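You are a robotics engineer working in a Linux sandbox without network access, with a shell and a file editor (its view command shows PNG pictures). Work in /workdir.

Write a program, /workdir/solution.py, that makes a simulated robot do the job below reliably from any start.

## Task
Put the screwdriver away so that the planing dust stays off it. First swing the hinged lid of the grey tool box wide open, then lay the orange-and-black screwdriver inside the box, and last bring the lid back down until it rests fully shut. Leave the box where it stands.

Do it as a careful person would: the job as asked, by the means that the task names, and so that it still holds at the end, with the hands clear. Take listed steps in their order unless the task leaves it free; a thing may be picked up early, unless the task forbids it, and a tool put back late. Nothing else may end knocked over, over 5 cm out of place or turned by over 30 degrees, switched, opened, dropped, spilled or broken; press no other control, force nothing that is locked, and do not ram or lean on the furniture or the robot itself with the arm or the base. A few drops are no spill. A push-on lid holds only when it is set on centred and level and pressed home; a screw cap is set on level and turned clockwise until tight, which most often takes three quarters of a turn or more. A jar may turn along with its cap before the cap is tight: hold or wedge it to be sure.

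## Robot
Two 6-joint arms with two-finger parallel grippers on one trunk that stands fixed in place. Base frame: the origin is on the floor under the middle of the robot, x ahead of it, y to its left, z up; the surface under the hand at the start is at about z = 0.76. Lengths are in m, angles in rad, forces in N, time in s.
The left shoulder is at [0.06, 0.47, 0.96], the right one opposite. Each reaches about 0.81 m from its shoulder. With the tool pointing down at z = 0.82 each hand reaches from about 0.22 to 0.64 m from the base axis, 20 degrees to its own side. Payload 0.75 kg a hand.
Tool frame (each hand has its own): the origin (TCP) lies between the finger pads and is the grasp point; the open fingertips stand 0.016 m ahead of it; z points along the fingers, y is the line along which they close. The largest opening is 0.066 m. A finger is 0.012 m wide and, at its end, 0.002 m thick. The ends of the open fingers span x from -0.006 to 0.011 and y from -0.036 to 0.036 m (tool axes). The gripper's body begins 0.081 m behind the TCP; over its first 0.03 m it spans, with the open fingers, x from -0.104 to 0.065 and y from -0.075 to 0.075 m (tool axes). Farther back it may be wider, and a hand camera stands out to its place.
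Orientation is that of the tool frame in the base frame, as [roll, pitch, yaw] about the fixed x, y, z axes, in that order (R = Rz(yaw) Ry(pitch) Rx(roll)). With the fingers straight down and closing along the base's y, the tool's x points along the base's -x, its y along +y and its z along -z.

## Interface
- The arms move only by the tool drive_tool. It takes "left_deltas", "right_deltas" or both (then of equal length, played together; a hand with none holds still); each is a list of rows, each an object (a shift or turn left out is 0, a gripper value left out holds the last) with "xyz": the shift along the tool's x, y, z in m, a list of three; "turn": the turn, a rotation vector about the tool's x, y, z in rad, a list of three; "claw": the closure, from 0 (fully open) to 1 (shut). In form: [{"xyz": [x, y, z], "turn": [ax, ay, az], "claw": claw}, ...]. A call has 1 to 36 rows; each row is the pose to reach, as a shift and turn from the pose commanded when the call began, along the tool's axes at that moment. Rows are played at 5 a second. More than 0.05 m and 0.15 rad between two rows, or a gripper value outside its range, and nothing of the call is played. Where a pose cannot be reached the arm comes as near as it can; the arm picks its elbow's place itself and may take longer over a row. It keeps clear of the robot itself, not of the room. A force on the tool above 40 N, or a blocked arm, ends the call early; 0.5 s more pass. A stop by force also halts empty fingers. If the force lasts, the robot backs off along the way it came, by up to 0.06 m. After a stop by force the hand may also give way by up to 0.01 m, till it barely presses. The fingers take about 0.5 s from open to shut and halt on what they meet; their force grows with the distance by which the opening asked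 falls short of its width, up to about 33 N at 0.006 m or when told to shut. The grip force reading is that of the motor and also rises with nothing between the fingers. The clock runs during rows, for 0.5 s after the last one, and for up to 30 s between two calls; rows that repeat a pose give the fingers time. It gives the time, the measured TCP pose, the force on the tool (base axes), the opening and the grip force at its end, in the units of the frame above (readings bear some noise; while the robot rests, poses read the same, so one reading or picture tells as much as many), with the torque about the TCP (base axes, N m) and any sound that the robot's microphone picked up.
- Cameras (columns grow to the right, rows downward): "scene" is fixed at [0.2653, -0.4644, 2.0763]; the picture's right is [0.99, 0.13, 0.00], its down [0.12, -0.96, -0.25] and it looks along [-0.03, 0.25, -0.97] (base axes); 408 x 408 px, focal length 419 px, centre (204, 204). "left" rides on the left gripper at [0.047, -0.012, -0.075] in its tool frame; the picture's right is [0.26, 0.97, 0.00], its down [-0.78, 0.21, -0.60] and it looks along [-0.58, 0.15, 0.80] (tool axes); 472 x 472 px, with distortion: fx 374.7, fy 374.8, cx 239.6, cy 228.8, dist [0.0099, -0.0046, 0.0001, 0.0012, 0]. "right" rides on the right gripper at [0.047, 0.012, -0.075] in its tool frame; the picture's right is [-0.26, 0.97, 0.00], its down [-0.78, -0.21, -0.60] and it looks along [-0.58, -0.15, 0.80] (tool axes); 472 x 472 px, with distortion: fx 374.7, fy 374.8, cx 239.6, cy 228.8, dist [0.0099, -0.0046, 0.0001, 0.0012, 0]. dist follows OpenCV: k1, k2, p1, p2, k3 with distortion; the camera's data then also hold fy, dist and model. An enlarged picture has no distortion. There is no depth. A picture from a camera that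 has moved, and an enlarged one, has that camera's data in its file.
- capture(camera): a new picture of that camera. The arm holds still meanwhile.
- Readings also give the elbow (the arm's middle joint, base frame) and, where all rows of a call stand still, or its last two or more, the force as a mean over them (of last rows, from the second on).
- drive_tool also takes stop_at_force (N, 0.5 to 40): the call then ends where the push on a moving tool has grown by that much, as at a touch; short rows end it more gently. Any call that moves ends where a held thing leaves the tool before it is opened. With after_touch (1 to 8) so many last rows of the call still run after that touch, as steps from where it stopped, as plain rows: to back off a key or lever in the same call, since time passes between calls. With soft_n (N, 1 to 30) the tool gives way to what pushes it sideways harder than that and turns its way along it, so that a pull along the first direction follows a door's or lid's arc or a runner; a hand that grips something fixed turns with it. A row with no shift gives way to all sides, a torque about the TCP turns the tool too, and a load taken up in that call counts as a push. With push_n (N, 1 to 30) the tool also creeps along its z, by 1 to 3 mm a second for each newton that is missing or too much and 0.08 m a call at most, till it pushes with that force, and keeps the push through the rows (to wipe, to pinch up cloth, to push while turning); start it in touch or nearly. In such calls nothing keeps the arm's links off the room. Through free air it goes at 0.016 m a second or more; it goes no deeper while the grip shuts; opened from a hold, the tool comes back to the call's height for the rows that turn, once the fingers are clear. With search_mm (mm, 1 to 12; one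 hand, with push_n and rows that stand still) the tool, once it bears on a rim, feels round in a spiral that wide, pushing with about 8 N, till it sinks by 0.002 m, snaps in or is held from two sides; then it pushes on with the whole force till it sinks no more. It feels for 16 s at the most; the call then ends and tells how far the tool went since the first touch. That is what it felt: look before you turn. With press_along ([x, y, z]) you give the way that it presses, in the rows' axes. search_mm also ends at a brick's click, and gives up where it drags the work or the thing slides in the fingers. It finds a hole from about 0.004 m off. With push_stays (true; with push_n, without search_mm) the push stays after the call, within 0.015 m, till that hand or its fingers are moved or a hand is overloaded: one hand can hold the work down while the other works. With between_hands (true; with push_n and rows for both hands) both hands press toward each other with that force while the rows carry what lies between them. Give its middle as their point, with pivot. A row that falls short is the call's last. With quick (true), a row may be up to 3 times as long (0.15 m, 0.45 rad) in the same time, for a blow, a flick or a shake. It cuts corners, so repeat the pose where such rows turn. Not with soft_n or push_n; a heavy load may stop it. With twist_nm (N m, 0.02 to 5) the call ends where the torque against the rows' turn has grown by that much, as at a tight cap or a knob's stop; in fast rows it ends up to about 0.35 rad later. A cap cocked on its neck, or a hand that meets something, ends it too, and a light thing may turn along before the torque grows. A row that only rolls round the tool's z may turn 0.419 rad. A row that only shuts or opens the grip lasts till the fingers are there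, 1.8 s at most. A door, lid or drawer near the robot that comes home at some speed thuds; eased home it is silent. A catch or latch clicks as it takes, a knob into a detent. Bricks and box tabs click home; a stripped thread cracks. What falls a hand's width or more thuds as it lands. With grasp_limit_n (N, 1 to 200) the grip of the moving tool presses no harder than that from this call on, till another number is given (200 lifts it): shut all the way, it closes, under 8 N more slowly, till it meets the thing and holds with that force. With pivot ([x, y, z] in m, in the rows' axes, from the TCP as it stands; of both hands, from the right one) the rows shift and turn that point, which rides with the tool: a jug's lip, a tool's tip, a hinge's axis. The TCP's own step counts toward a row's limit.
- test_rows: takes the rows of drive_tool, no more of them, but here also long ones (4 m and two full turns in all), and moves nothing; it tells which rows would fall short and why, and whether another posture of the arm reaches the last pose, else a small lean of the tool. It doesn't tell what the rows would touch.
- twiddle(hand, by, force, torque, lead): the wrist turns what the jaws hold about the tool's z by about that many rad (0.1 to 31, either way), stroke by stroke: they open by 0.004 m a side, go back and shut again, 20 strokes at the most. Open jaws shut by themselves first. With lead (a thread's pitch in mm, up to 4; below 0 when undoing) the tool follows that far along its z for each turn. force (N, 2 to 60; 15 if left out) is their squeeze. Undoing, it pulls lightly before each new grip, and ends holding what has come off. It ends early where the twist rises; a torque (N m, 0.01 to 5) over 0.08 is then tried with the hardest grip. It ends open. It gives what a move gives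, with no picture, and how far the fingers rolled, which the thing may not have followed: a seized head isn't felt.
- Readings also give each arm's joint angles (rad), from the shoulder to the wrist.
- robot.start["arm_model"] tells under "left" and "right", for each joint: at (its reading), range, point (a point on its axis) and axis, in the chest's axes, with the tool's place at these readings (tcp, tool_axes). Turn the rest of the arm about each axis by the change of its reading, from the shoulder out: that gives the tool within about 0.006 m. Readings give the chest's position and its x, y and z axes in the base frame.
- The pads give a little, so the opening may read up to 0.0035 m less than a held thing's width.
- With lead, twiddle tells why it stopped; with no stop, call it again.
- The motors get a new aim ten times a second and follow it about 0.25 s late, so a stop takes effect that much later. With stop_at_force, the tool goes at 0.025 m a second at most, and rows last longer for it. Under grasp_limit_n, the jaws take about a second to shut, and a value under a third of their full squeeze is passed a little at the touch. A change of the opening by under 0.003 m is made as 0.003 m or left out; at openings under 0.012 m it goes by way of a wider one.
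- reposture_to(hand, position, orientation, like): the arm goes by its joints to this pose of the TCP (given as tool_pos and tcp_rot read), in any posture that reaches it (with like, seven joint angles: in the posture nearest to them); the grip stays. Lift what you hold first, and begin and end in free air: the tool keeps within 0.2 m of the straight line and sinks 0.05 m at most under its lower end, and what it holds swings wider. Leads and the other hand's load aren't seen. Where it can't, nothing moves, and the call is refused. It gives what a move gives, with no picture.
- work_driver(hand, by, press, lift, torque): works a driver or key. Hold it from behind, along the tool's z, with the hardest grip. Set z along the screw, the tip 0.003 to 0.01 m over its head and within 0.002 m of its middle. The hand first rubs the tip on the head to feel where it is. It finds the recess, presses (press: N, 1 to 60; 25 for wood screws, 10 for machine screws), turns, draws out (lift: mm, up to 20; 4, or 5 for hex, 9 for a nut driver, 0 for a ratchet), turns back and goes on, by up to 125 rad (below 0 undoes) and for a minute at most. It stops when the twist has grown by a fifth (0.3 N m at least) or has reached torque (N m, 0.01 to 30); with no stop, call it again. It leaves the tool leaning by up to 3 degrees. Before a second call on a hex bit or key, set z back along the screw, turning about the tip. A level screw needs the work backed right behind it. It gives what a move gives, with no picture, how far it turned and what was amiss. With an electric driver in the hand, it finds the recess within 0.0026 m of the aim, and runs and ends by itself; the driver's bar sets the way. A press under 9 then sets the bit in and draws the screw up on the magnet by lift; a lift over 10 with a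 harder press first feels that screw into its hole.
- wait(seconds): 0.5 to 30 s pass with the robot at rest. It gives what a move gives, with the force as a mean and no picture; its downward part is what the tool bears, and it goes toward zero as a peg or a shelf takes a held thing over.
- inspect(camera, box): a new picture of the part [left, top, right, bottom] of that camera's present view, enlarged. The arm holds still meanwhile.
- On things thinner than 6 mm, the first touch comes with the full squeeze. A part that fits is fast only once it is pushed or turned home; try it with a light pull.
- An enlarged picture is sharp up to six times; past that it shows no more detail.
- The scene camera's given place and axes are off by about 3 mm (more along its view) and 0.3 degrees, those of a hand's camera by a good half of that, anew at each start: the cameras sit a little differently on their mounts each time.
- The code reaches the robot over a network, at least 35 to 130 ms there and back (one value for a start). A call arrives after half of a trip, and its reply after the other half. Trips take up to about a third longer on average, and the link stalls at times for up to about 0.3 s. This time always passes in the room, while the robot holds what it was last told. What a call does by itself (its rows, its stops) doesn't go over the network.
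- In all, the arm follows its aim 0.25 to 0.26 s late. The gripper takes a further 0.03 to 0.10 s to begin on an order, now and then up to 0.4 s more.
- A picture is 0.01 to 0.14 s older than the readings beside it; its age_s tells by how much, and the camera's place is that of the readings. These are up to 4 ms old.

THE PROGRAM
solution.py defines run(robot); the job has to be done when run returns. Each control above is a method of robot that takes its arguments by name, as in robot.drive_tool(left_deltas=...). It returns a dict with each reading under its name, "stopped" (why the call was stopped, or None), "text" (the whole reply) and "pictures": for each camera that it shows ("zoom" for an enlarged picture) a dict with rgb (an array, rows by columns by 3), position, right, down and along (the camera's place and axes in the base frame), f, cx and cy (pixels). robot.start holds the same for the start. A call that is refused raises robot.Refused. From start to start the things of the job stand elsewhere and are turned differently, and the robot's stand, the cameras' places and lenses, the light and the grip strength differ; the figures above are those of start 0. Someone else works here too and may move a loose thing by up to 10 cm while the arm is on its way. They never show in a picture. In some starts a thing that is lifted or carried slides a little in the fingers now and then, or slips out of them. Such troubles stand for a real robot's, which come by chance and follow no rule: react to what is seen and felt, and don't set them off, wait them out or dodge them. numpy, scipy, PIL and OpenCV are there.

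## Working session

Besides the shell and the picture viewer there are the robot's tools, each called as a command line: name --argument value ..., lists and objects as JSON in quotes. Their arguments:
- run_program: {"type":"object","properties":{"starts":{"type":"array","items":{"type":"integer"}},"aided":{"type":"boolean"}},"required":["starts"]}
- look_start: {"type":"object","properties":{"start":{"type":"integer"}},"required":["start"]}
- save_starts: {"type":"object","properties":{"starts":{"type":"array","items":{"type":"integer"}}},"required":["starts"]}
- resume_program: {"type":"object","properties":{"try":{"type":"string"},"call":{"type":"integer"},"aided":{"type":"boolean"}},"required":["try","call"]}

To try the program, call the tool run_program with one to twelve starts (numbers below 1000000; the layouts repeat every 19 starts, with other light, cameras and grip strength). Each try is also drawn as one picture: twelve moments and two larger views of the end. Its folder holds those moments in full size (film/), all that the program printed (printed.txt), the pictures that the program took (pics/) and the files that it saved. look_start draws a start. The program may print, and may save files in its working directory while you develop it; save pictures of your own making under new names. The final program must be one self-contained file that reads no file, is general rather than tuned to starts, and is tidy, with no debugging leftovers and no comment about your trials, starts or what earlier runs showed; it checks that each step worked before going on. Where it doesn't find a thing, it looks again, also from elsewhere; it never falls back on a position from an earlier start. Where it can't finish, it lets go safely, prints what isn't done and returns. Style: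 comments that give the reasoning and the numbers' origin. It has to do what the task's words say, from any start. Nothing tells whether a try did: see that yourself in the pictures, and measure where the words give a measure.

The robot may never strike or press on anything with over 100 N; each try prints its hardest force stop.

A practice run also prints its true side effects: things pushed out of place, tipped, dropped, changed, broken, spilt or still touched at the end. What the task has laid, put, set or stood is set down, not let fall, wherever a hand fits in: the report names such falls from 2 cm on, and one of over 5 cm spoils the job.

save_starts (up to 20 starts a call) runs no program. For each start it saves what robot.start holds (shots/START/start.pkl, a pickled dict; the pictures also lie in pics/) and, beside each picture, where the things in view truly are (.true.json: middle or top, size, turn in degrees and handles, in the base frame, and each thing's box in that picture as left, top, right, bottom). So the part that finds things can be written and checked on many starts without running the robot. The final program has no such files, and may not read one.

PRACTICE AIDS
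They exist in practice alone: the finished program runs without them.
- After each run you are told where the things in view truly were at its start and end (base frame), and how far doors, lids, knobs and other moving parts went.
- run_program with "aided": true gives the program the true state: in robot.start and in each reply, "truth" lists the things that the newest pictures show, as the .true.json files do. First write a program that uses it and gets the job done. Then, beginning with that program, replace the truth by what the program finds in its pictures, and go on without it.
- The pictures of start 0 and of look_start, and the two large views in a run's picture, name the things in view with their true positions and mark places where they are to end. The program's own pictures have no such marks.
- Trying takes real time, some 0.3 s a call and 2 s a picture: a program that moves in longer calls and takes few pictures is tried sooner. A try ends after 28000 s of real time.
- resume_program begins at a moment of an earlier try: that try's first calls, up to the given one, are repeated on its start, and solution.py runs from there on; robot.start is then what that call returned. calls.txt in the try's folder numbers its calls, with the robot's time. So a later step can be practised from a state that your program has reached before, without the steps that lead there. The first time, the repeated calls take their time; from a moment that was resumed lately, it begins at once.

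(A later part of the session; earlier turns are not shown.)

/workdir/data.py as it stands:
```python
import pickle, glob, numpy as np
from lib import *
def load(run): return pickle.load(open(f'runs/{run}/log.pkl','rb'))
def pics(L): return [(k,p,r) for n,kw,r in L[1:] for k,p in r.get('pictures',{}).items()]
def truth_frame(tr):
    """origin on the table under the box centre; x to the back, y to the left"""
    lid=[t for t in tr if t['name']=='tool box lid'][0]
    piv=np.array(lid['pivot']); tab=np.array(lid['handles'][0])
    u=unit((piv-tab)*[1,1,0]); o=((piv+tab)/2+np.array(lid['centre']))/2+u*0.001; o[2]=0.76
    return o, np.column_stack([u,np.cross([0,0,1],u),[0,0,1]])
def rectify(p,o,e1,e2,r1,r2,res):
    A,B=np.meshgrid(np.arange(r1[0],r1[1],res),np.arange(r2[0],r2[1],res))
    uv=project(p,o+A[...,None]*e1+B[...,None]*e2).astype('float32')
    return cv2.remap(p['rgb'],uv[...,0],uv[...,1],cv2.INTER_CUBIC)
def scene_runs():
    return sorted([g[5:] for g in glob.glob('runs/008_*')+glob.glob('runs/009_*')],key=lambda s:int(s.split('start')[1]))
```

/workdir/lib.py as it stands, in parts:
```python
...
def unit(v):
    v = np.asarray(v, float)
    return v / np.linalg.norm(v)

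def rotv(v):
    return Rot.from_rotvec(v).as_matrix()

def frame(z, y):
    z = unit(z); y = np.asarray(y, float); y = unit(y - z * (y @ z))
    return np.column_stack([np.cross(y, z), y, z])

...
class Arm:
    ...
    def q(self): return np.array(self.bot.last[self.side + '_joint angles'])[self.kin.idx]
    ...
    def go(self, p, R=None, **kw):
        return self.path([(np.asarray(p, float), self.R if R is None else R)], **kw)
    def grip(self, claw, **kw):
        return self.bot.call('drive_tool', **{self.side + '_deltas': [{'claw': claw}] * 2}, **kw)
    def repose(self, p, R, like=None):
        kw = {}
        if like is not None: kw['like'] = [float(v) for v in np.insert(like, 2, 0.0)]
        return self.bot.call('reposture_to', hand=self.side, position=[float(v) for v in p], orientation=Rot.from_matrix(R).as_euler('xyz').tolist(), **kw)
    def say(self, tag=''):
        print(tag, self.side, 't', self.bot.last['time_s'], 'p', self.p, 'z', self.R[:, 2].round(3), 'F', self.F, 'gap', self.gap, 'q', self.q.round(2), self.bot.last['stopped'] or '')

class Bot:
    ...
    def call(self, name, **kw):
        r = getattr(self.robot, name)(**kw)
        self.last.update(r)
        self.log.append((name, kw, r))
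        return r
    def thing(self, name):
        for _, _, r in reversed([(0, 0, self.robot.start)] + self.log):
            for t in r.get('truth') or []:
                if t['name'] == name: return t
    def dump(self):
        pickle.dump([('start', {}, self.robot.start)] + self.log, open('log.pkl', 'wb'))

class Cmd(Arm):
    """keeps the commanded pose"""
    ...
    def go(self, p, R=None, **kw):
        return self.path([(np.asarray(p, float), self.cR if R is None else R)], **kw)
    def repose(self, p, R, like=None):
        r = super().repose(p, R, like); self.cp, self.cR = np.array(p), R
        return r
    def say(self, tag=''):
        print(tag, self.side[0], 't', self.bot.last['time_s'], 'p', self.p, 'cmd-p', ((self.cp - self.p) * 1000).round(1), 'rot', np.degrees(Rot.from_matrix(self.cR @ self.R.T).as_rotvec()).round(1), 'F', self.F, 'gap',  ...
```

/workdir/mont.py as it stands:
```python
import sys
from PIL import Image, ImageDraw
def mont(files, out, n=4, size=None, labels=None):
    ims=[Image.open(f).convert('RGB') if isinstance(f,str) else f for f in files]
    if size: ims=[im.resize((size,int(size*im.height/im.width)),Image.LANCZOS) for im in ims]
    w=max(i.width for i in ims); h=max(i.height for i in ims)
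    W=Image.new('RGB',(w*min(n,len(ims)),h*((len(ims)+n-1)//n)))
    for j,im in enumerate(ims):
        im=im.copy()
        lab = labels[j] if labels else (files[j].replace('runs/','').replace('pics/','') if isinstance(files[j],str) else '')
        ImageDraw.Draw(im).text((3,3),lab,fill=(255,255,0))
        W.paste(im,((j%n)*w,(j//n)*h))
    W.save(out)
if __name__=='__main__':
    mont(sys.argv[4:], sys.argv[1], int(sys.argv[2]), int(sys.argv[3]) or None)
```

View /workdir/view/m.png

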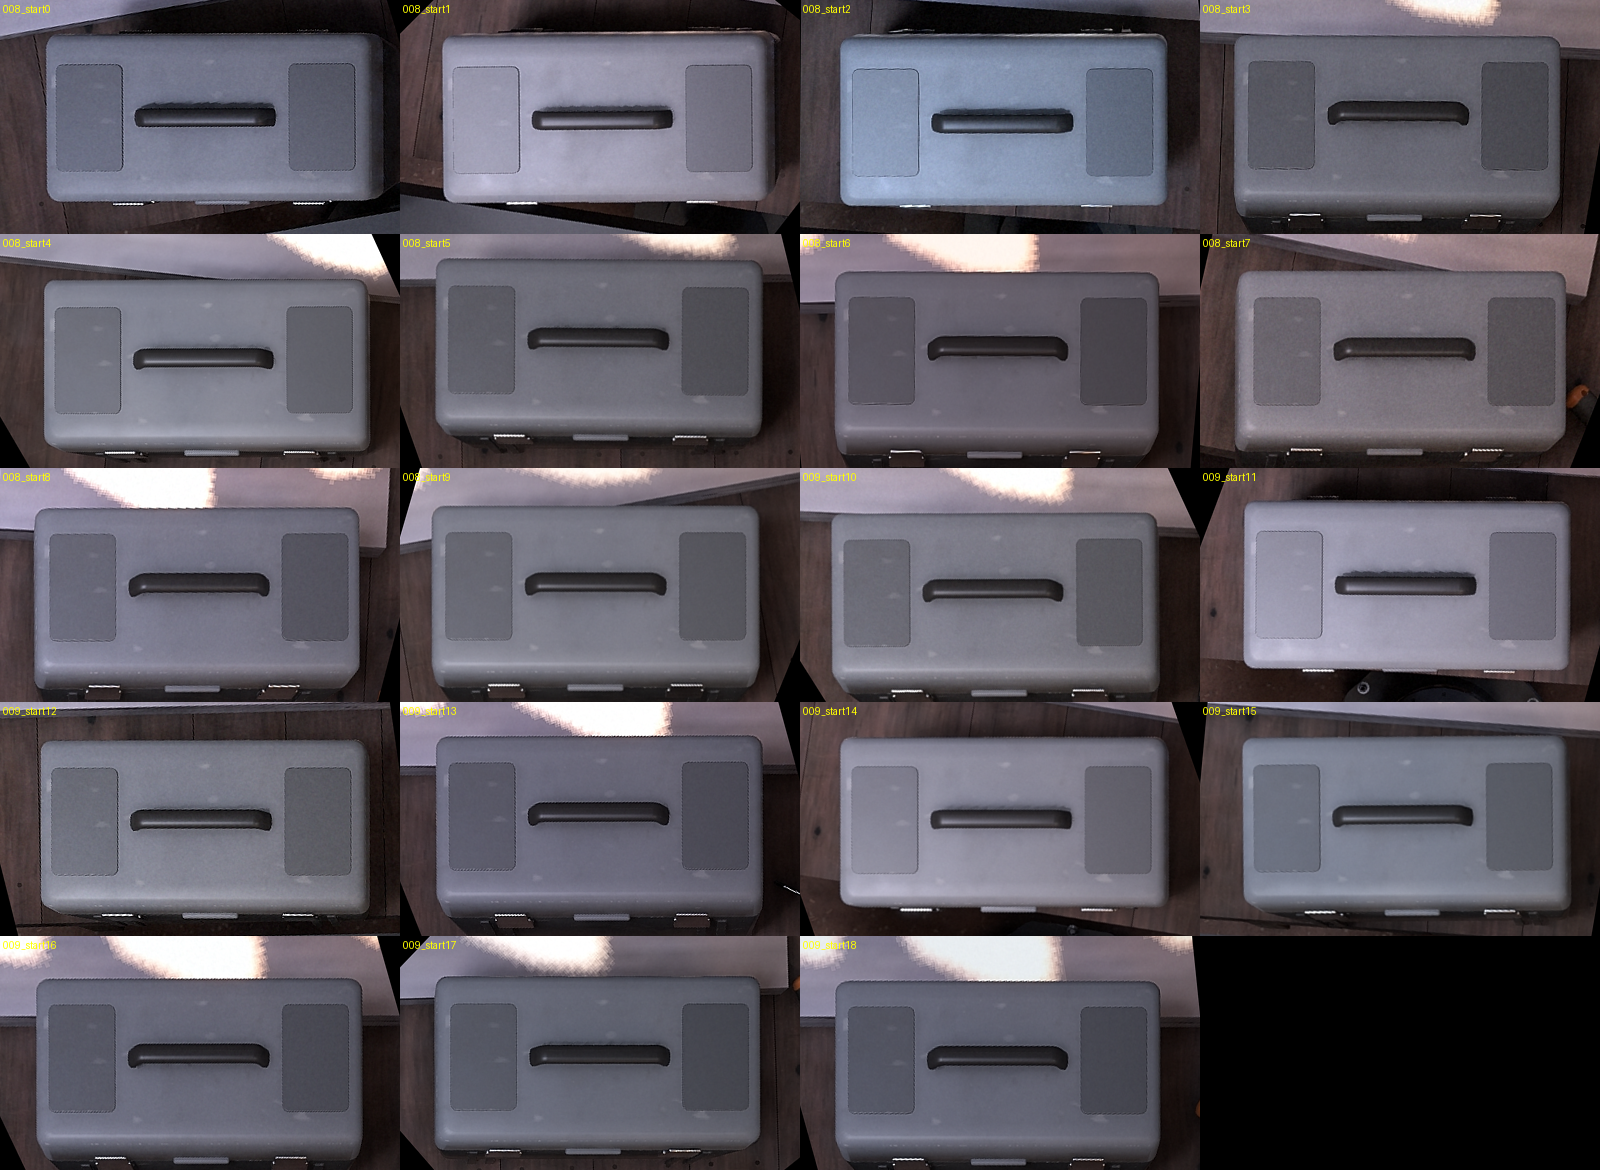

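```bash
cd /workdir; python3 -c "
from data import *
from PIL import Image, ImageDraw
from mont import mont
L=load('007_start17'); P=pics(L)
def show(i,k=2):
    im=P[i][1]['rgb']; im=(255*(im/255.)**0.55).astype('uint8')
    im=Image.fromarray(im).resize((472*k,472*k),Image.BICUBIC); d=ImageDraw.Draw(im)
    for g in range(0,472,50):
        d.text((g*k+2,12),str(g),fill=(0,255,0)); d.text((2,g*k+2),str(g),fill=(0,255,0))
        for h in range(0,472,50): d.ellipse([g*k-1,h*k-1,g*k+1,h*k+1],fill=(0,255,0))
    return im
mont([show(i) for i in (1,2,6,3)],'view/m.png',2,None,['1','2','6','3'])
"
```

```text
(no output)
```

View /workdir/view/m.png

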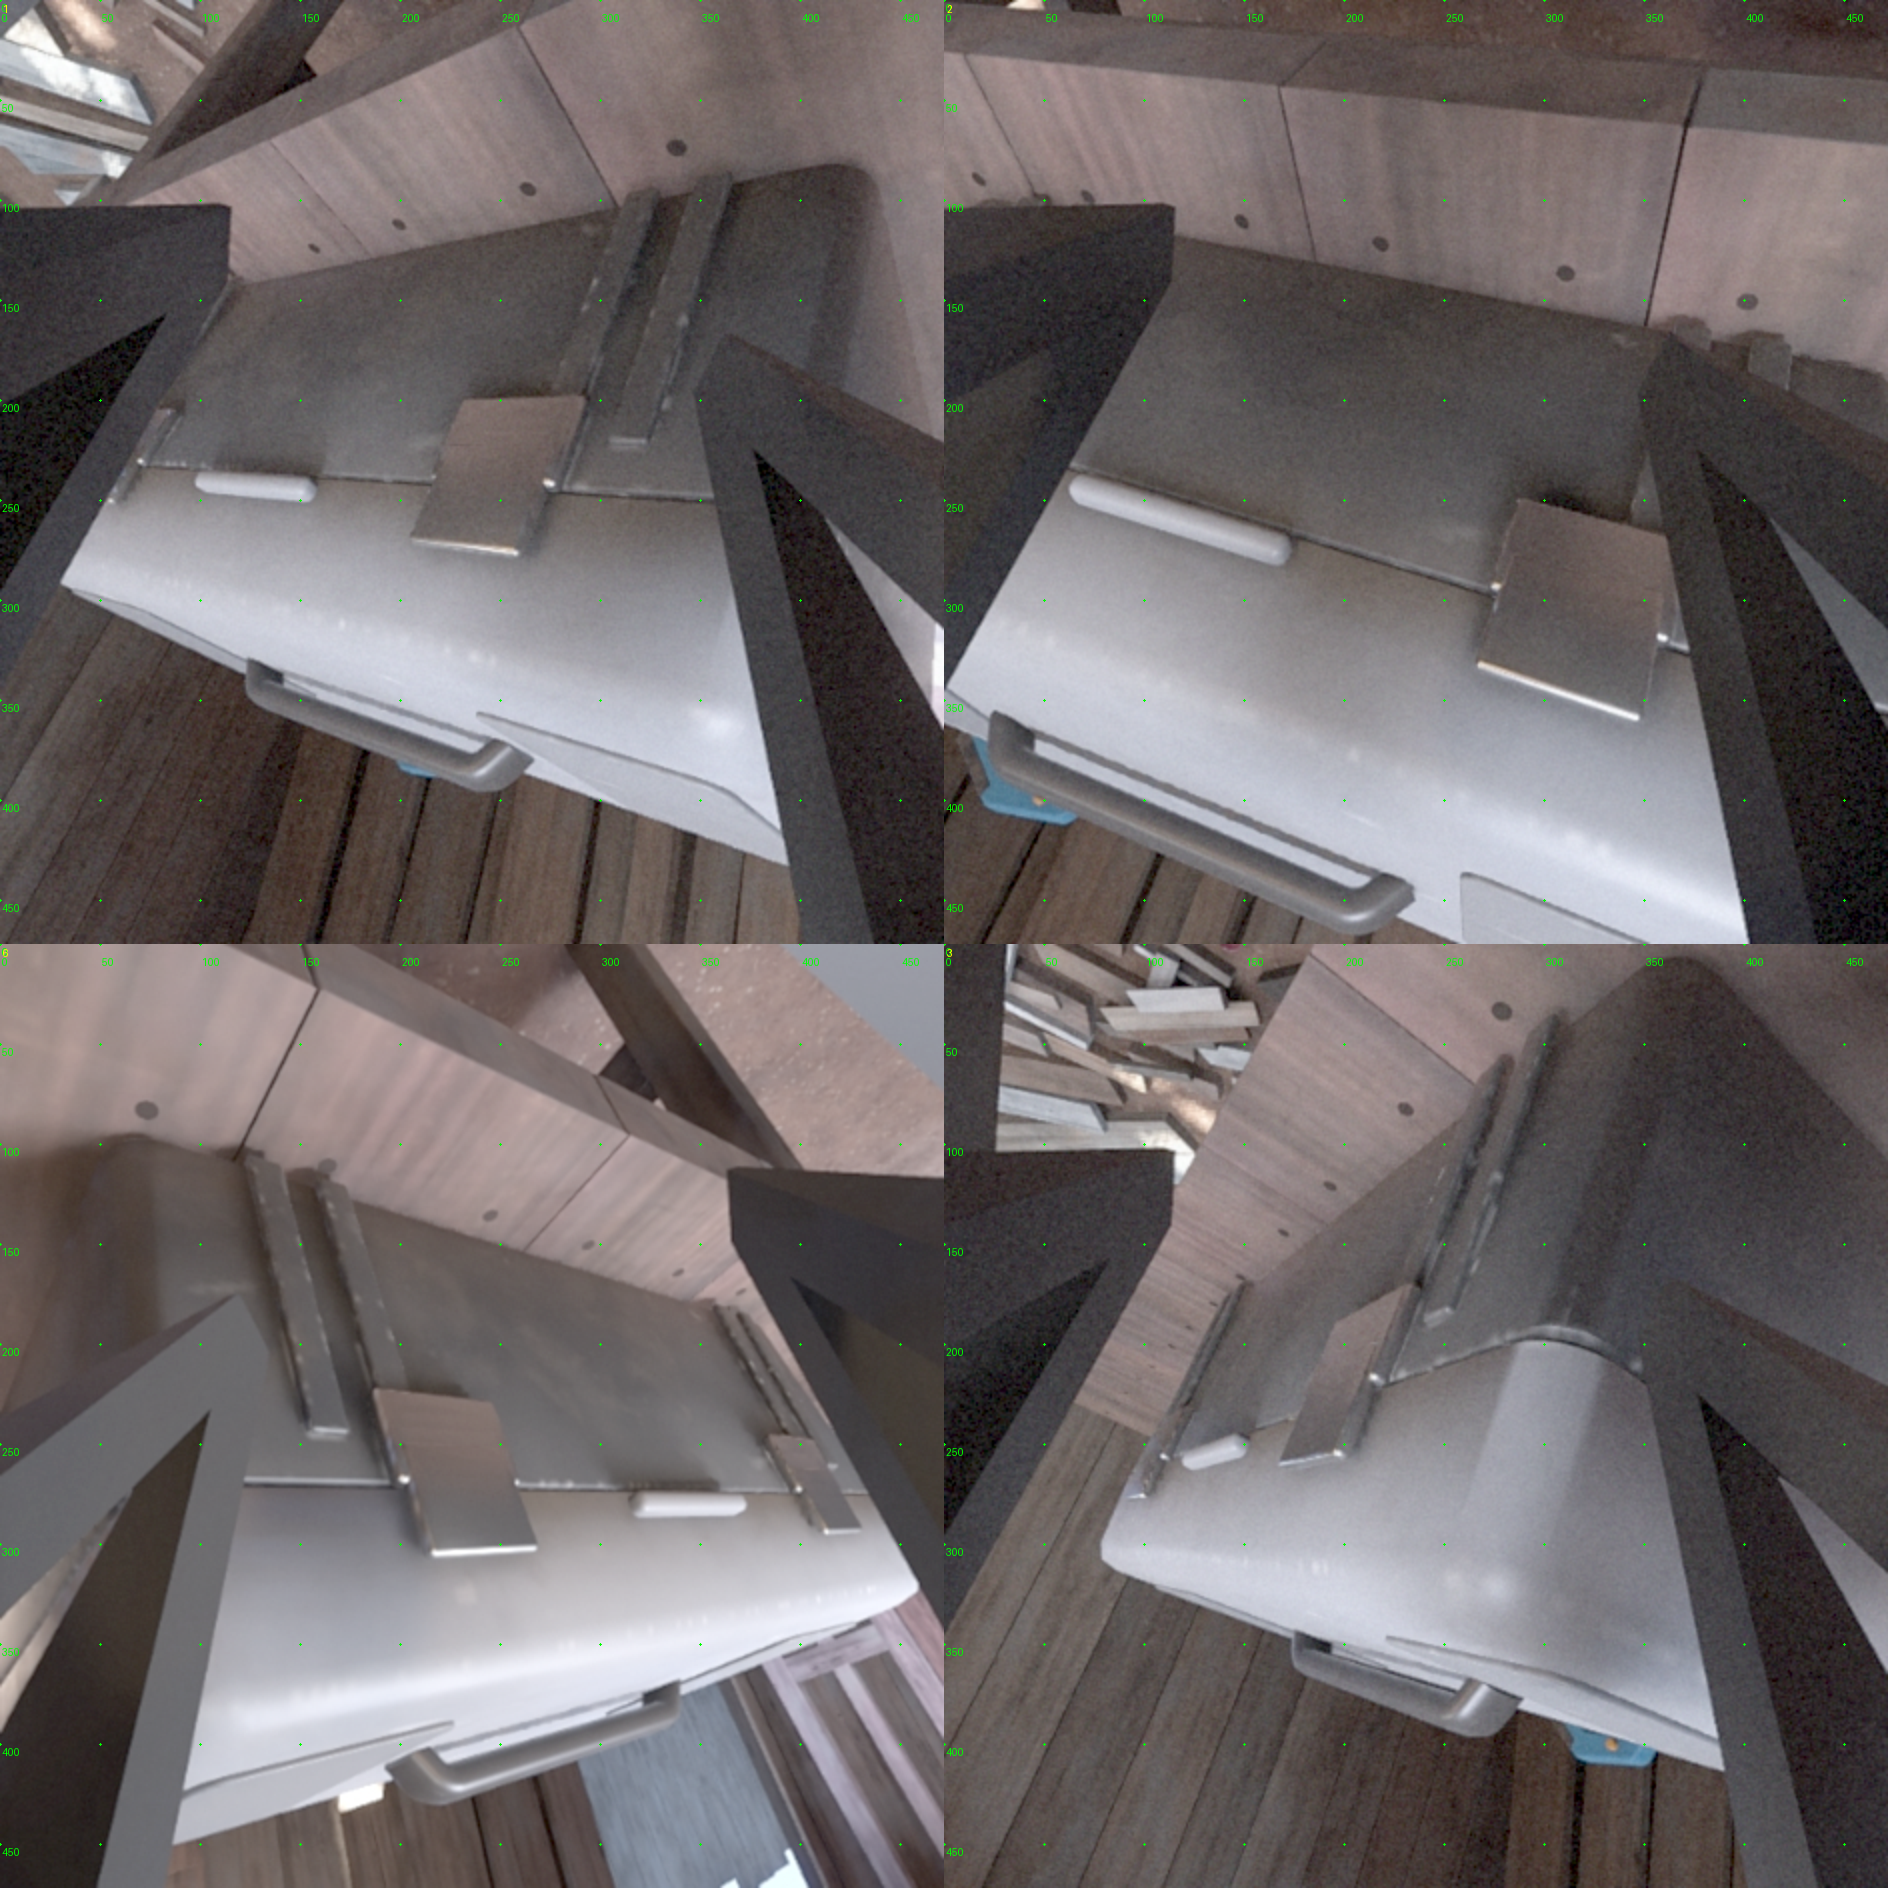

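```bash
cd /workdir; cat > ba.py <<'EOF'
from data import *
from scipy.optimize import least_squares
L=load('007_start17'); P=pics(L); o,Rb=truth_frame(L[0][2]['truth'])
org={1:(0,0),2:(944,0),6:(0,944),3:(944,944)}
par=dict(lx=-.106,lxb=-.107,lyo=.128,lyi=.088,lzt=.144,lzb=.099,px=-.104,pyo=.131,pyi=.085,pz=.123,rx=-.104,ryo=.158,ryi=.148,rzt=.11,rzb=.01,r2o=.135,r2i=.125,top=.181,wx=-0.1,tx=-.108,tz=.129,ty=.03)
def pts(m):
    d={}
    for s,n in ((1,'L'),(-1,'R')):
        d[n+'to']=(m['lx'],s*m['lyo'],m['lzt']); d[n+'ti']=(m['lx'],s*m['lyi'],m['lzt'])
        d[n+'bo']=(m['lxb'],s*m['lyo'],m['lzb']); d[n+'bi']=(m['lxb'],s*m['lyi'],m['lzb'])
        d[n+'po']=(m['px'],s*m['pyo'],m['pz']); d[n+'pi']=(m['px'],s*m['pyi'],m['pz'])
        d[n+'rto']=(m['rx'],s*m['ryo'],m['rzt']); d[n+'rti']=(m['rx'],s*m['ryi'],m['rzt'])
        d[n+'rbo']=(m['rx'],s*m['ryo'],m['rzb']); d[n+'rbi']=(m['rx'],s*m['ryi'],m['rzb'])
        d[n+'r2o']=(m['rx'],s*m['r2o'],m['rzb']); d[n+'r2i']=(m['rx'],s*m['r2i'],m['rzb'])
        d[n+'pf']=((-.064,0,m['top']),(-.064,.1,m['top'])); d[n+'pin']=((-.064,s*.1,m['top']),(0,s*.1,m['top']))
        d[n+'eb']=((0,s*.2,0),(.05,s*.2,0)); d[n+'tab']=(m['tx'],s*m['ty'],m['tz'])
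    d['seam']=((m['wx'],0,.1235),(m['wx'],.1,.1235)); d['bot']=((m['wx'],0,0),(m['wx'],.1,0))
    return d
obs={1:[('Lto',519,553),('Lti',412,539),('Lbo',585,396),('Lbi',464,399),('Lpo',550,484),('Rti',112,501),('Rpi',140,461),('Lrto',648,440),('Lrti',612,440),('Lrbo',730,174),('Lrbi',698,178),('Lr2o',657,189),('Lr2i',628,193),('seam',340,477),('seam',700,497),('seam',170,466),('bot',300,271),('bot',550,222),('bot',780,171),('Lpf',560,738),('Lpf',700,782),('Ltab',302,487),('Rtab',199,481)],
2:[('Lto',1637,718),('Lti',1479,663),('Lbo',1666,536),('Lbi',1519,500),('Lpo',1662,637),('Lpi',1496,587),('seam',1320,543),('seam',1450,583),('seam',1075,466),('bot',1200,241),('bot',1600,318),('Lpf',1520,890),('Lpf',1620,930),('Lpin',1463,900),('Lpin',1465,935),('Lrbi',1750,335),('Lrbo',1785,340),('Ltab',1279,545),('Rtab',1075,486)],
6:[('Rto',434,1553),('Rti',535,1548),('Rbo',377,1390),('Rbi',492,1402),('Rpo',404,1479),('Rpi',518,1483),('Lti',826,1532),('Lto',859,1529),('Lbi',770,1436),('Lbo',810,1439),('Lpi',799,1489),('Rrto',310,1431),('Rrti',346,1432),('Rrbo',248,1158),('Rrbi',279,1163),('Rr2o',321,1181),('Rr2i',346,1187),('seam',300,1484),('seam',580,1488),('seam',770,1492),('bot',420,1226),('bot',690,1304),('bot',190,1148),('Rpf',220,1779),('Rpf',400,1734),('Rtab',645,1502),('Ltab',743,1502)],
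3:[('Lto',1339,1454),('Lti',1282,1464),('Lbo',1412,1285),('Lbi',1337,1322),('Lpo',1377,1378),('Rpi',1165,1456),('Rti',1143,1496),('Lrto',1449,1311),('Lrti',1426,1322),('seam',1450,1358),('seam',1270,1426),('bot',1350,1202),('bot',1620,990),('Leb',1780,1040),('Leb',1870,1135),('Ltab',1232,1441),('Rtab',1184,1458)]}
views=list(obs); keys=list(par)
def cam(v,x):
    p=P[v][1]; R=Rb.T@np.column_stack([p['right'],p['down'],p['along']]); c=Rb.T@(p['position']-o)
    return c+x[:3], rotv(x[3:])@R, p
def res(x):
    m=dict(zip(keys,x)); d=pts(m); r=[]
    for j,v in enumerate(views):
        c,R,p=cam(v,x[len(keys)+6*j:][:6]); K=np.array([[p['f'],0,p['cx']],[0,p['fy'],p['cy']],[0,0,1]])
        for n,a,b in obs[v]:
            uv=(np.array([a,b])-org[v])/2.0-0.5
            uv=cv2.undistortPoints(uv.reshape(1,1,2),K,p['dist']).ravel()
            X=(np.array(d[n])-c)@R; q=X[...,:2]/X[...,2:]
            if q.ndim==1: r+=list((q-uv)*p['f'])
            else:
                t=unit(q[1]-q[0]); e=uv-q[0]; r.append((e[0]*t[1]-e[1]*t[0])*p['f'])
        r+=list(x[len(keys)+6*j:][:3]/0.02)
    r.append((m['wx']+0.1)/0.001)
    return np.array(r)
s=least_squares(res,np.r_[list(par.values()),np.zeros(6*len(views))],loss='soft_l1',x_scale=0.01)
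print({k:round(v,4) for k,v in zip(keys,s.x.tolist())}, 'rms',res(s.x).std())
for j,v in enumerate(views):
    x=s.x[len(keys)+6*j:][:6]; print(v,(x[:3]*1000).round(1),np.degrees(x[3:]).round(2))
EOF
python3 ba.py
```

```text
{'lx': -0.1135, 'lxb': -0.1135, 'lyo': 0.1336, 'lyi': 0.0934, 'lzt': 0.151, 'lzb': 0.0994, 'px': -0.113, 'pyo': 0.1356, 'pyi': 0.0928, 'pz': 0.1289, 'rx': -0.1091, 'ryo': 0.158, 'ryi': 0.147, 'rzt': 0.1121, 'rzb': 0.0065, 'r2o': 0.1312, 'r2i': 0.1207, 'top': 0.1857, 'wx': -0.1, 'tx': -0.1149, 'tz': 0.1365, 'ty': 0.0338} rms 1.2174313903638736
1 [-13.4  -1.3  12.6] [-4.5   1.41  7.2 ]
2 [-18.   -2.8  12.2] [-4.86  2.78  4.91]
6 [-10.6  -6.    9.4] [ 0.56  1.65 -2.11]
3 [-14.3   9.2  11.4] [-2.37 -0.51  8.57]
```

```bash
cd /workdir
cat > vis0.py <<'EOF'
from data import *
from scipy import ndimage as ndi
from scipy.optimize import least_squares
M0=dict(W=.1,L=.2,rc=.015,zs=.1235,zb=0.,top=.183,rt=.014,tap=0.,lx=-.113,lyo=.132,lyi=.092,lzt=.149,lzb=.099,tx=-.114,tz=.134,tr=.004,ty=.033,px=.064,pyi=.1,pyo=.18,hz=.205,hr=.009,hy=.06,rx=-.109,ryo=.157,ryi=.146)
def segs(m):
    """(A, B, radius, side hint, face normal)"""
    g=type('g',(),m); S=[]
    def add(A,B,n,r=0,name=''): S.append((np.array(A,float),np.array(B,float),r,unit(n),name))
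    for y0,y1 in ((-.18,-.14),(-.085,-.04),(.04,.085),(.14,.18)): add((-g.W,y0,g.zs),(-g.W,y1,g.zs),(-1,0,0),name='seam')
    add((-g.W,-.11,g.zb),(-g.W,.11,g.zb),(-1,0,0),name='bot')
    add((g.tx+g.tr,-.026,g.tz),(g.tx+g.tr,.026,g.tz),(-.3,0,-1),g.tr,'tabb')
    add((-g.W,-.026,g.tz+g.tr),(-g.W,.026,g.tz+g.tr),(-1,0,.5),name='tabt')
    for s in (1,-1):
        add((-.08,s*g.L,g.zs),(.08,s*g.L,g.zs),(0,s,0),name='seame')
        add((-.08,s*g.L,g.zb),(.08,s*g.L,g.zb),(0,s,0),name='bote')
        for z in (g.lzt,g.lzb): add((g.lx,s*(g.lyi+.003),z),(g.lx,s*(g.lyo-.003),z),(-1,0,0),name='latch')
        for y in (g.lyi,g.lyo): add((g.lx,s*y,g.lzb+.003),(g.lx,s*y,g.lzt-.003),(-1,0,0),name='latch')
        for x in (-g.px,g.px): add((x,s*(g.pyi+.01),g.top),(x,s*(g.pyo-.01),g.top),(0,0,1),name='panel')
        for y in (g.pyi,g.pyo): add((-.054,s*y,g.top),(.054,s*y,g.top),(0,0,1),name='panel')
        add((s*(g.W-g.rt-g.tap),-.175,g.top-g.rt),(s*(g.W-g.rt-g.tap),.175,g.top-g.rt),(s,0,1),g.rt,'sil')
        add((-.075,s*(g.L-g.rt-g.tap),g.top-g.rt),(.075,s*(g.L-g.rt-g.tap),g.top-g.rt),(0,s,1),g.rt,'sil')
        for t in (1,-1): add((t*(g.W-g.rc),s*(g.L-g.rc),.015),(t*(g.W-g.rc),s*(g.L-g.rc),.115),(t,s,0),g.rc,'corner')
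    return S
def samples(m,c,n_per=None):
    X=[];T=[];ID=[];V=[]
    for i,(A,B,r,n,name) in enumerate(segs(m)):
        k=max(3,int(np.linalg.norm(segs0[i][1]-segs0[i][0])/0.005)); t=unit(B-A)
        P=A+np.linspace(0,1,k)[:,None]*(B-A); v=c-P[k//2]; d=np.linalg.norm(v-t*(v@t)); v=unit(v-t*(v@t))
        if r>0:
            w=np.cross(t,v); w=w*np.sign(w@n); e=w*np.sqrt(1-(r/d)**2)+v*r/d; P=P+e*r; vis=e@n>(0.72 if name!='tabb' else 0.2)
        else: vis=v@n>0.12
        X.append(P);T.append(np.tile(t,(k,1)));ID+= [i]*k; V+=[vis]*k
    return np.vstack(X),np.vstack(T),np.array(ID),np.array(V)
segs0=segs(M0)
def undist(p):
    if 'dist' not in p: return p['rgb']
    K=np.array([[p['f'],0,p['cx']-.5],[0,p['fy'],p['cy']-.5],[0,0,1]])
    return cv2.undistort(p['rgb'],K,p['dist'])
def proj(p,c,R,X):
    Y=(X-c)@R; z=np.maximum(Y[...,2],1e-3)
    return np.stack([p['cx']-.5+p['f']*Y[...,0]/z,p['cy']-.5+p.get('fy',p['f'])*Y[...,1]/z],-1)
def finger_mask(side,shape):
    m=np.zeros(shape[:2],'uint8')
    if side in('left','right'):
        for poly in ([(0,92),(126,90),(128,140),(0,320)],[(338,195),(356,155),(472,205),(472,472),(385,472)]):
            poly=np.array(poly)
            if side=='right': poly=np.c_[479-poly[:,0],poly[:,1]]; poly[poly[:,0]<10,0]=0
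            cv2.fillPoly(m,[poly.astype('int32')],1)
        m=cv2.dilate(m,np.ones((9,9)))
    return m>0
class View:
    def __init__(s,side,p,o,Rb):
        s.side,s.p=side,p; s.rgb=undist(p); s.mask=finger_mask(side,s.rgb.shape)
        g=np.log(s.rgb.astype('float32').mean(2)+12); s.g=ndi.gaussian_filter(g,1.0)
        s.gx=ndi.gaussian_filter(g,1.2,order=(0,1)); s.gy=ndi.gaussian_filter(g,1.2,order=(1,0))
        U,_,Vt=np.linalg.svd(np.column_stack([p['right'],p['down'],p['along']]))
        s.R0=Rb.T@U@Vt; s.c0=Rb.T@(p['position']-o); s.x=np.zeros(6)
    def pose(s,x=None):
        x=s.x if x is None else x
        return s.c0+x[:3],rotv(x[3:])@s.R0
    def search(s,m,rng):
        c,R=s.pose(); X,T,ID,V=samples(m,c); uv=proj(s.p,c,R,X); t=proj(s.p,c,R,X+T*1e-3)-uv; t/=np.linalg.norm(t,axis=1)[:,None]+1e-9
        n=np.c_[-t[:,1],t[:,0]]; h=s.g.shape[0]
        ok=V&(uv>5).all(1)&(uv<h-6).all(1)&(((X-c)@R)[:,2]>.03); iu=np.clip(uv,0,h-1).astype(int); ok&=~s.mask[iu[:,1],iu[:,0]]
        off=np.arange(-rng,rng+.1,.5); al=np.arange(-3,4)
        Q=uv[:,None,None]+n[:,None,None]*off[None,:,None,None]+t[:,None,None]*al[None,None,:,None]
        G=(ndi.map_coordinates(s.gx,[Q[...,1],Q[...,0]],order=1)*n[:,0,None,None]+ndi.map_coordinates(s.gy,[Q[...,1],Q[...,0]],order=1)*n[:,1,None,None]).mean(2)
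        G=np.abs(G); j=(G*np.exp(-.5*(off/rng)**2)).argmax(1); st=G[np.arange(len(j)),j]
        ok&=(st>.008)&(j>0)&(j<len(off)-1)
        s.hit=(ok,uv+n*off[j][:,None],n,np.minimum(st/.025,1)); s.ID=ID
    def res(s,m,x):
        c,R=s.pose(x); X,*_=samples(m,c); ok,q,n,w=s.hit
        return (((proj(s.p,c,R,X)-q)*n).sum(1)*w)[ok]
    def draw(s,m,k=1.2):
        im=cv2.resize((255*(s.rgb/255.)**.6).astype('uint8'),None,fx=k,fy=k); c,R=s.pose(); X,T,ID,V=samples(m,c)
        for u,o in zip(proj(s.p,c,R,X)[V],s.hit[0][V]):
            if abs(u).max()<2000: cv2.circle(im,tuple(int(round(a)) for a in (u+.5)*k-.5),1,(0,255,0) if o else (255,0,0),-1)
        return im
EOF
cat > ba2.py <<'EOF'
from vis0 import *
from PIL import Image
from mont import mont
L=load('007_start17'); P=pics(L); o,Rb=truth_frame(L[0][2]['truth'])
V=[View(k,p,o,Rb) for k,p,r in P]
init={1:([-13.4,-1.3,12.6],[-4.5,1.41,7.2]),2:([-18,-2.8,12.2],[-4.86,2.78,4.91]),6:([-10.6,-6,9.4],[.56,1.65,-2.11]),3:([-14.3,9.2,11.4],[-2.37,-.51,8.57])}
for k,(a,b) in init.items(): V[k].x=np.r_[np.array(a)/1000,np.radians(b)]
m=dict(M0)
def coarse(v):
    best=[]; tcp=v.c0+v.R0@np.array([0,0,.09]); X,T,ID,Vs=samples(m,v.c0); X,T=X[Vs],T[Vs]
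    gx=ndi.gaussian_filter(v.g,3,order=(0,1)); gy=ndi.gaussian_filter(v.g,3,order=(1,0)); k=1/np.sqrt(gx**2+gy**2+.008**2)*~ndi.binary_dilation(v.mask,iterations=5); gx*=k; gy*=k
    rs=np.random.RandomState(0)
    def sc(x):
        c,R=v.pose(x); uv=proj(v.p,c,R,X); t=proj(v.p,c,R,X+T*1e-3)-uv; t/=np.linalg.norm(t,axis=1)[:,None]+1e-9
        ok=(uv>0).all(1)&(uv<v.g.shape[0]-1).all(1); i=uv[ok].round().astype(int); t=t[ok]
        return ((-t[:,1]*gx[i[:,1],i[:,0]]+t[:,0]*gy[i[:,1],i[:,0]])**2).sum()
    xs=rs.randn(6000,6)*np.r_[[.008]*3,[.07]*3]+[-.008,0,.005,0,0,0]
    for it in range(8):
        s=np.array([sc(x) for x in xs]); top=xs[np.argsort(-s)[:30]]
        xs=np.vstack([top,np.repeat(top,30,0)+rs.randn(900,6)*np.r_[[.004]*3,[.02]*3]*.75**it])
    v.x=top[0]
for k,v in enumerate(V):
    if k not in init: coarse(v)
for run in ('008_start6','008_start2','008_start8','009_start17','009_start13','009_start11'):
    L=load(run); o,Rb=truth_frame(L[0][2]['truth'])
    v=View('scene',pics(L)[1][1],o,Rb); V.append(v)
    for rng in (12,8,5):
        v.search(m,rng); v.x=least_squares(lambda x:np.r_[v.res(m,x),x[:3]/.004,x[3:]/.005],v.x,loss='cauchy',x_scale=.01).x
pickle.dump([v.x for v in V],open('ba2x.pkl','wb'))
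keys=[k for k in m if k not in('hz','hr','hy','rx','ryo','ryi','ty','zs')]
for rng in (6,4,3):
    for v in V: v.search(m,rng)
    def f(x):
        mm=dict(m,**dict(zip(keys,x))); r=[(x[:len(keys)]-[M0[k] for k in keys])/.004]
        for j,v in enumerate(V):
            y=x[len(keys)+6*j:][:6]; r+=[v.res(mm,y), np.r_[y[:3]/.004,y[3:]/.005] if v.side=='scene' else y[:3]/.02]
        return np.concatenate(r)
    s=least_squares(f,np.r_[[m[k] for k in keys],np.concatenate([v.x for v in V])],loss='cauchy',x_scale=.01,max_nfev=8)
    m.update(zip(keys,s.x))
    for j,v in enumerate(V): v.x=s.x[len(keys)+6*j:][:6]
    print({k:round(float(x),4) for k,x in m.items()})
for v in V: print(v.side,(v.x[:3]*1000).round(1),np.degrees(v.x[3:]).round(1))
pickle.dump((m,[v.x for v in V]),open('ba2m.pkl','wb'))
mont([Image.fromarray(v.draw(m,.9)) for v in V[:12]],'view/m.png',4,None,[str(i) for i in range(12)])
EOF
time python3 ba2.py
```

```text
{'W': 0.101, 'L': 0.1992, 'rc': 0.0133, 'zs': 0.1235, 'zb': 0.0023, 'top': 0.1842, 'rt': 0.0138, 'tap': 0.0006, 'lx': -0.1112, 'lyo': 0.1346, 'lyi': 0.0901, 'lzt': 0.1466, 'lzb': 0.0974, 'tx': -0.112, 'tz': 0.1304, 'tr': 0.0009, 'ty': 0.033, 'px': 0.0645, 'pyi': 0.0998, 'pyo': 0.1812, 'hz': 0.205, 'hr': 0.009, 'hy': 0.06, 'rx': -0.109, 'ryo': 0.157, 'ryi': 0.146}
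{'W': 0.1021, 'L': 0.1994, 'rc': 0.0145, 'zs': 0.1235, 'zb': 0.0053, 'top': 0.183, 'rt': 0.0148, 'tap': 0.0004, 'lx': -0.11, 'lyo': 0.1352, 'lyi': 0.0898, 'lzt': 0.1467, 'lzb': 0.0959, 'tx': -0.1098, 'tz': 0.1291, 'tr': 0.0022, 'ty': 0.033, 'px': 0.065, 'pyi': 0.1, 'pyo': 0.1815, 'hz': 0.205, 'hr': 0.009, 'hy': 0.06, 'rx': -0.109, 'ryo': 0.157, 'ryi': 0.146}
{'W': 0.1023, 'L': 0.1995, 'rc': 0.0146, 'zs': 0.1235, 'zb': 0.0057, 'top': 0.1828, 'rt': 0.015, 'tap': 0.0006, 'lx': -0.1097, 'lyo': 0.1353, 'lyi': 0.0899, 'lzt': 0.1466, 'lzb': 0.0957, 'tx': -0.1103, 'tz': 0.1296, 'tr': 0.0014, 'ty': 0.033, 'px': 0.065, 'pyi': 0.1, 'pyo': 0.1816, 'hz': 0.205, 'hr': 0.009, 'hy': 0.06, 'rx': -0.109, 'ryo': 0.157, 'ryi': 0.146}
left [-13.7  20.2   0.7] [-6.6 -1.1 -4. ]
left [-10.6  -3.    9.6] [-4.3  1.4  7.4]
left [-15.2  -5.    7.4] [-5.1  2.4  5.3]
left [-11.5  13.   10.5] [-2.2 -0.1  8.4]
left [-5.5  1.6 13.2] [-3.5 -1.   6.1]
right [ -2.4  -3.9 -13.1] [ 1.6 -1.8 -1.4]
right [-6.9 -3.9  6.4] [ 0.3  1.7 -2.4]
right [-19.6  -2.8   3.7] [-0.3 -1.1 -5.6]
right [ 3.6 -4.4  4.7] [-0.2  2.7 -1.2]
scene [23.1 -8.8 28.8] [0.2 1.5 0.3]
scene [  2.9 -35.2  -6.2] [ 1.8 -0.1 -0.4]
scene [20.1 -0.8 21.6] [ 0.1  1.1 -0.1]
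scene [56.   8.7 23.1] [-0.4  2.6 -0.1]
scene [13.8  1.  21. ] [-0.1  0.9 -0.2]
scene [-0.4  3.7 -7.9] [ 0.1 -0.   0.2]
real	0m45.043s
user	0m46.917s
sys	0m0.266s
```

View /workdir/view/m.png

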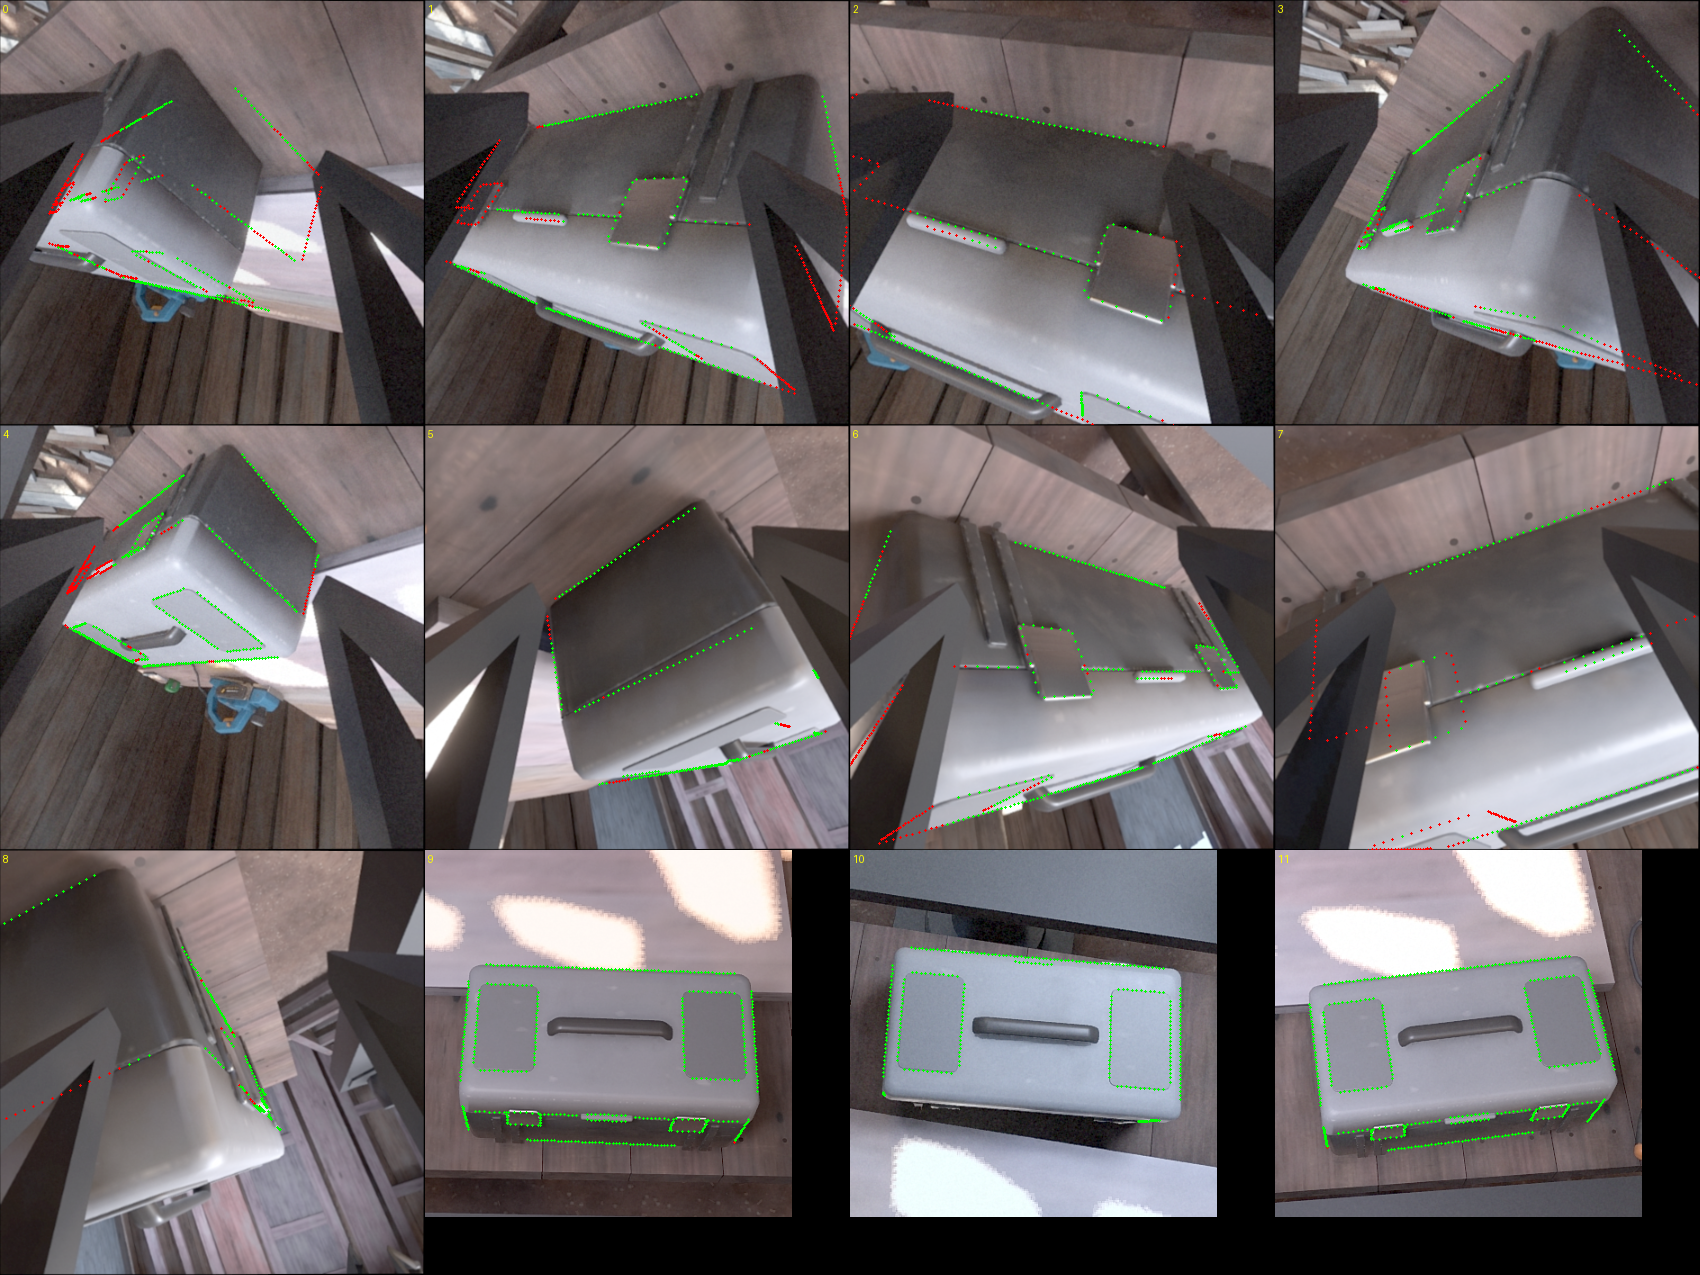

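```bash
cd /workdir
cat > exp6.py <<'EOF'
def run(robot):
    b = Bot(robot); L, Rr = Cmd(b, 'left'), Cmd(b, 'right')
    up = np.array([0, 0, 1.0])
    def fr():
        lid = b.thing('tool box lid')
        piv = np.array(lid['pivot']); tab = np.array(lid['handles'][0])
        u = unit((piv - tab) * [1, 1, 0]); o = (piv + tab) / 2; o[2] = 0.76
        return o, u, np.cross(up, u)
    b.call('capture', camera='scene')
    for y, zt in ((-0.14, 0.07), (-0.112, 0.105), (-0.112, 0.138)):
        o, u, a = fr()
        z = unit(u - up * 0.45); R = frame(z, a)
        tip = o - u * 0.1 + a * y + up * zt
        if zt == 0.07: Rr.repose(tip - z * 0.016 - u * 0.04 + up * 0.1, R)
        Rr.go(tip - z * 0.016 - u * 0.04, R, claw=0)
        Rr.go(tip - z * 0.016 - u * 0.02, R, step=0.005)
        b.call('capture', camera='right')
        for k in range(20):
            Rr.go(Rr.cp + u * 0.002)
            if (fr()[0] - o) @ u > 0.0004 or abs(fr()[1] @ a) > 0.004: break
        t = Rr.p + Rr.R[:, 2] * 0.016 - o
        print('touch at', round(t @ u, 4), round(t @ a, 4), round(t[2], 4), 'box moved', fr()[0] - o)
        Rr.grip(1.0); Rr.say('pinch')
        b.call('capture', camera='right')
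        Rr.grip(0.0)
        Rr.go(Rr.cp - u * 0.04)
    b.dump()
EOF
cat lib.py exp6.py > solution.py
```

```text
(no output)
```

run_program --starts '[17]' --aided true

```text
start 17: the program ran to its end; ended at 51 s after 58 calls; force stops 0; side effects: none; picture: runs/010_start17/film.png
truly, at the start (base frame, m): tool box lid middle [0.424, -0.012, 0.927], turned to -0.0 degrees (shut 0.0, open 105.0); cross screwdriver middle [0.477, -0.363, 0.768], turned -157.0 degrees; tool box middle [0.425, -0.012, 0.821], turned -92.0 degrees
truly, at the end (base frame, m): tool box lid middle [0.429, -0.012, 0.927], turned to -0.0 degrees (shut 0.0, open 105.0); cross screwdriver middle [0.477, -0.363, 0.768], turned -157.0 degrees; tool box middle [0.43, -0.012, 0.822], turned -91.0 degrees
truly, parts that move: tool box lid turns from 0 (shut) to 105 (open) degrees: -0 at the start, -0 to -0 on the way, -0 at the end
touch at -0.1035 -0.1423 0.0914 box moved [ 0.001  -0.0005  0.    ]
pinch r t 15.5 p [ 0.3038 -0.1509  0.8582] cmd-p [  4.2   2.1 -21.6] rot [ 0.7 -0.3 -0.2] F [ -6.3 -11.5   5.8] gap 0.0 q [ 1.38  0.45  2.18 -1.49  1.12  2.57] 
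touch at -0.1044 -0.1157 0.1182 box moved [0.002 0.    0.   ]
pinch r t 31.0 p [ 0.3052 -0.1247  0.8859] cmd-p [  5.6   2.8 -14.3] rot [ 1.6 -0.8 -0.1] F [-4.4 -4.6 -2.8] gap 0.0 q [ 1.39  0.42  2.08 -1.41  1.14  2.4 ] 
touch at -0.1011 -0.1144 0.1515 box moved [0.002 0.    0.   ]
pinch r t 47.9 p [ 0.3113 -0.1239  0.918 ] cmd-p [  5.5   2.  -13.4] rot [ 1.6 -1.1 -0.4] F [-6.3 -1.8 -3.9] gap 0.0 q [ 1.37  0.34  2.06 -1.38  1.14  2.28]
```

```bash
cd /workdir; cat > hand.py <<'EOF'
import sys
from data import *
from PIL import Image
from mont import mont
ims=[];labs=[]
for run in sys.argv[2:]:
    for j,(n,kw,r) in enumerate(load(run)):
        for k,p in r.get('pictures',{}).items():
            if j and k!='scene':
                ims.append(Image.fromarray((255*(p['rgb']/255.)**.6).astype('uint8'))); labs.append(f'{run} #{j} {k}')
mont(ims,'view/m.png',4,int(sys.argv[1]),labs)
EOF
python3 hand.py 400 010_start17
```

```text
(no output)
```

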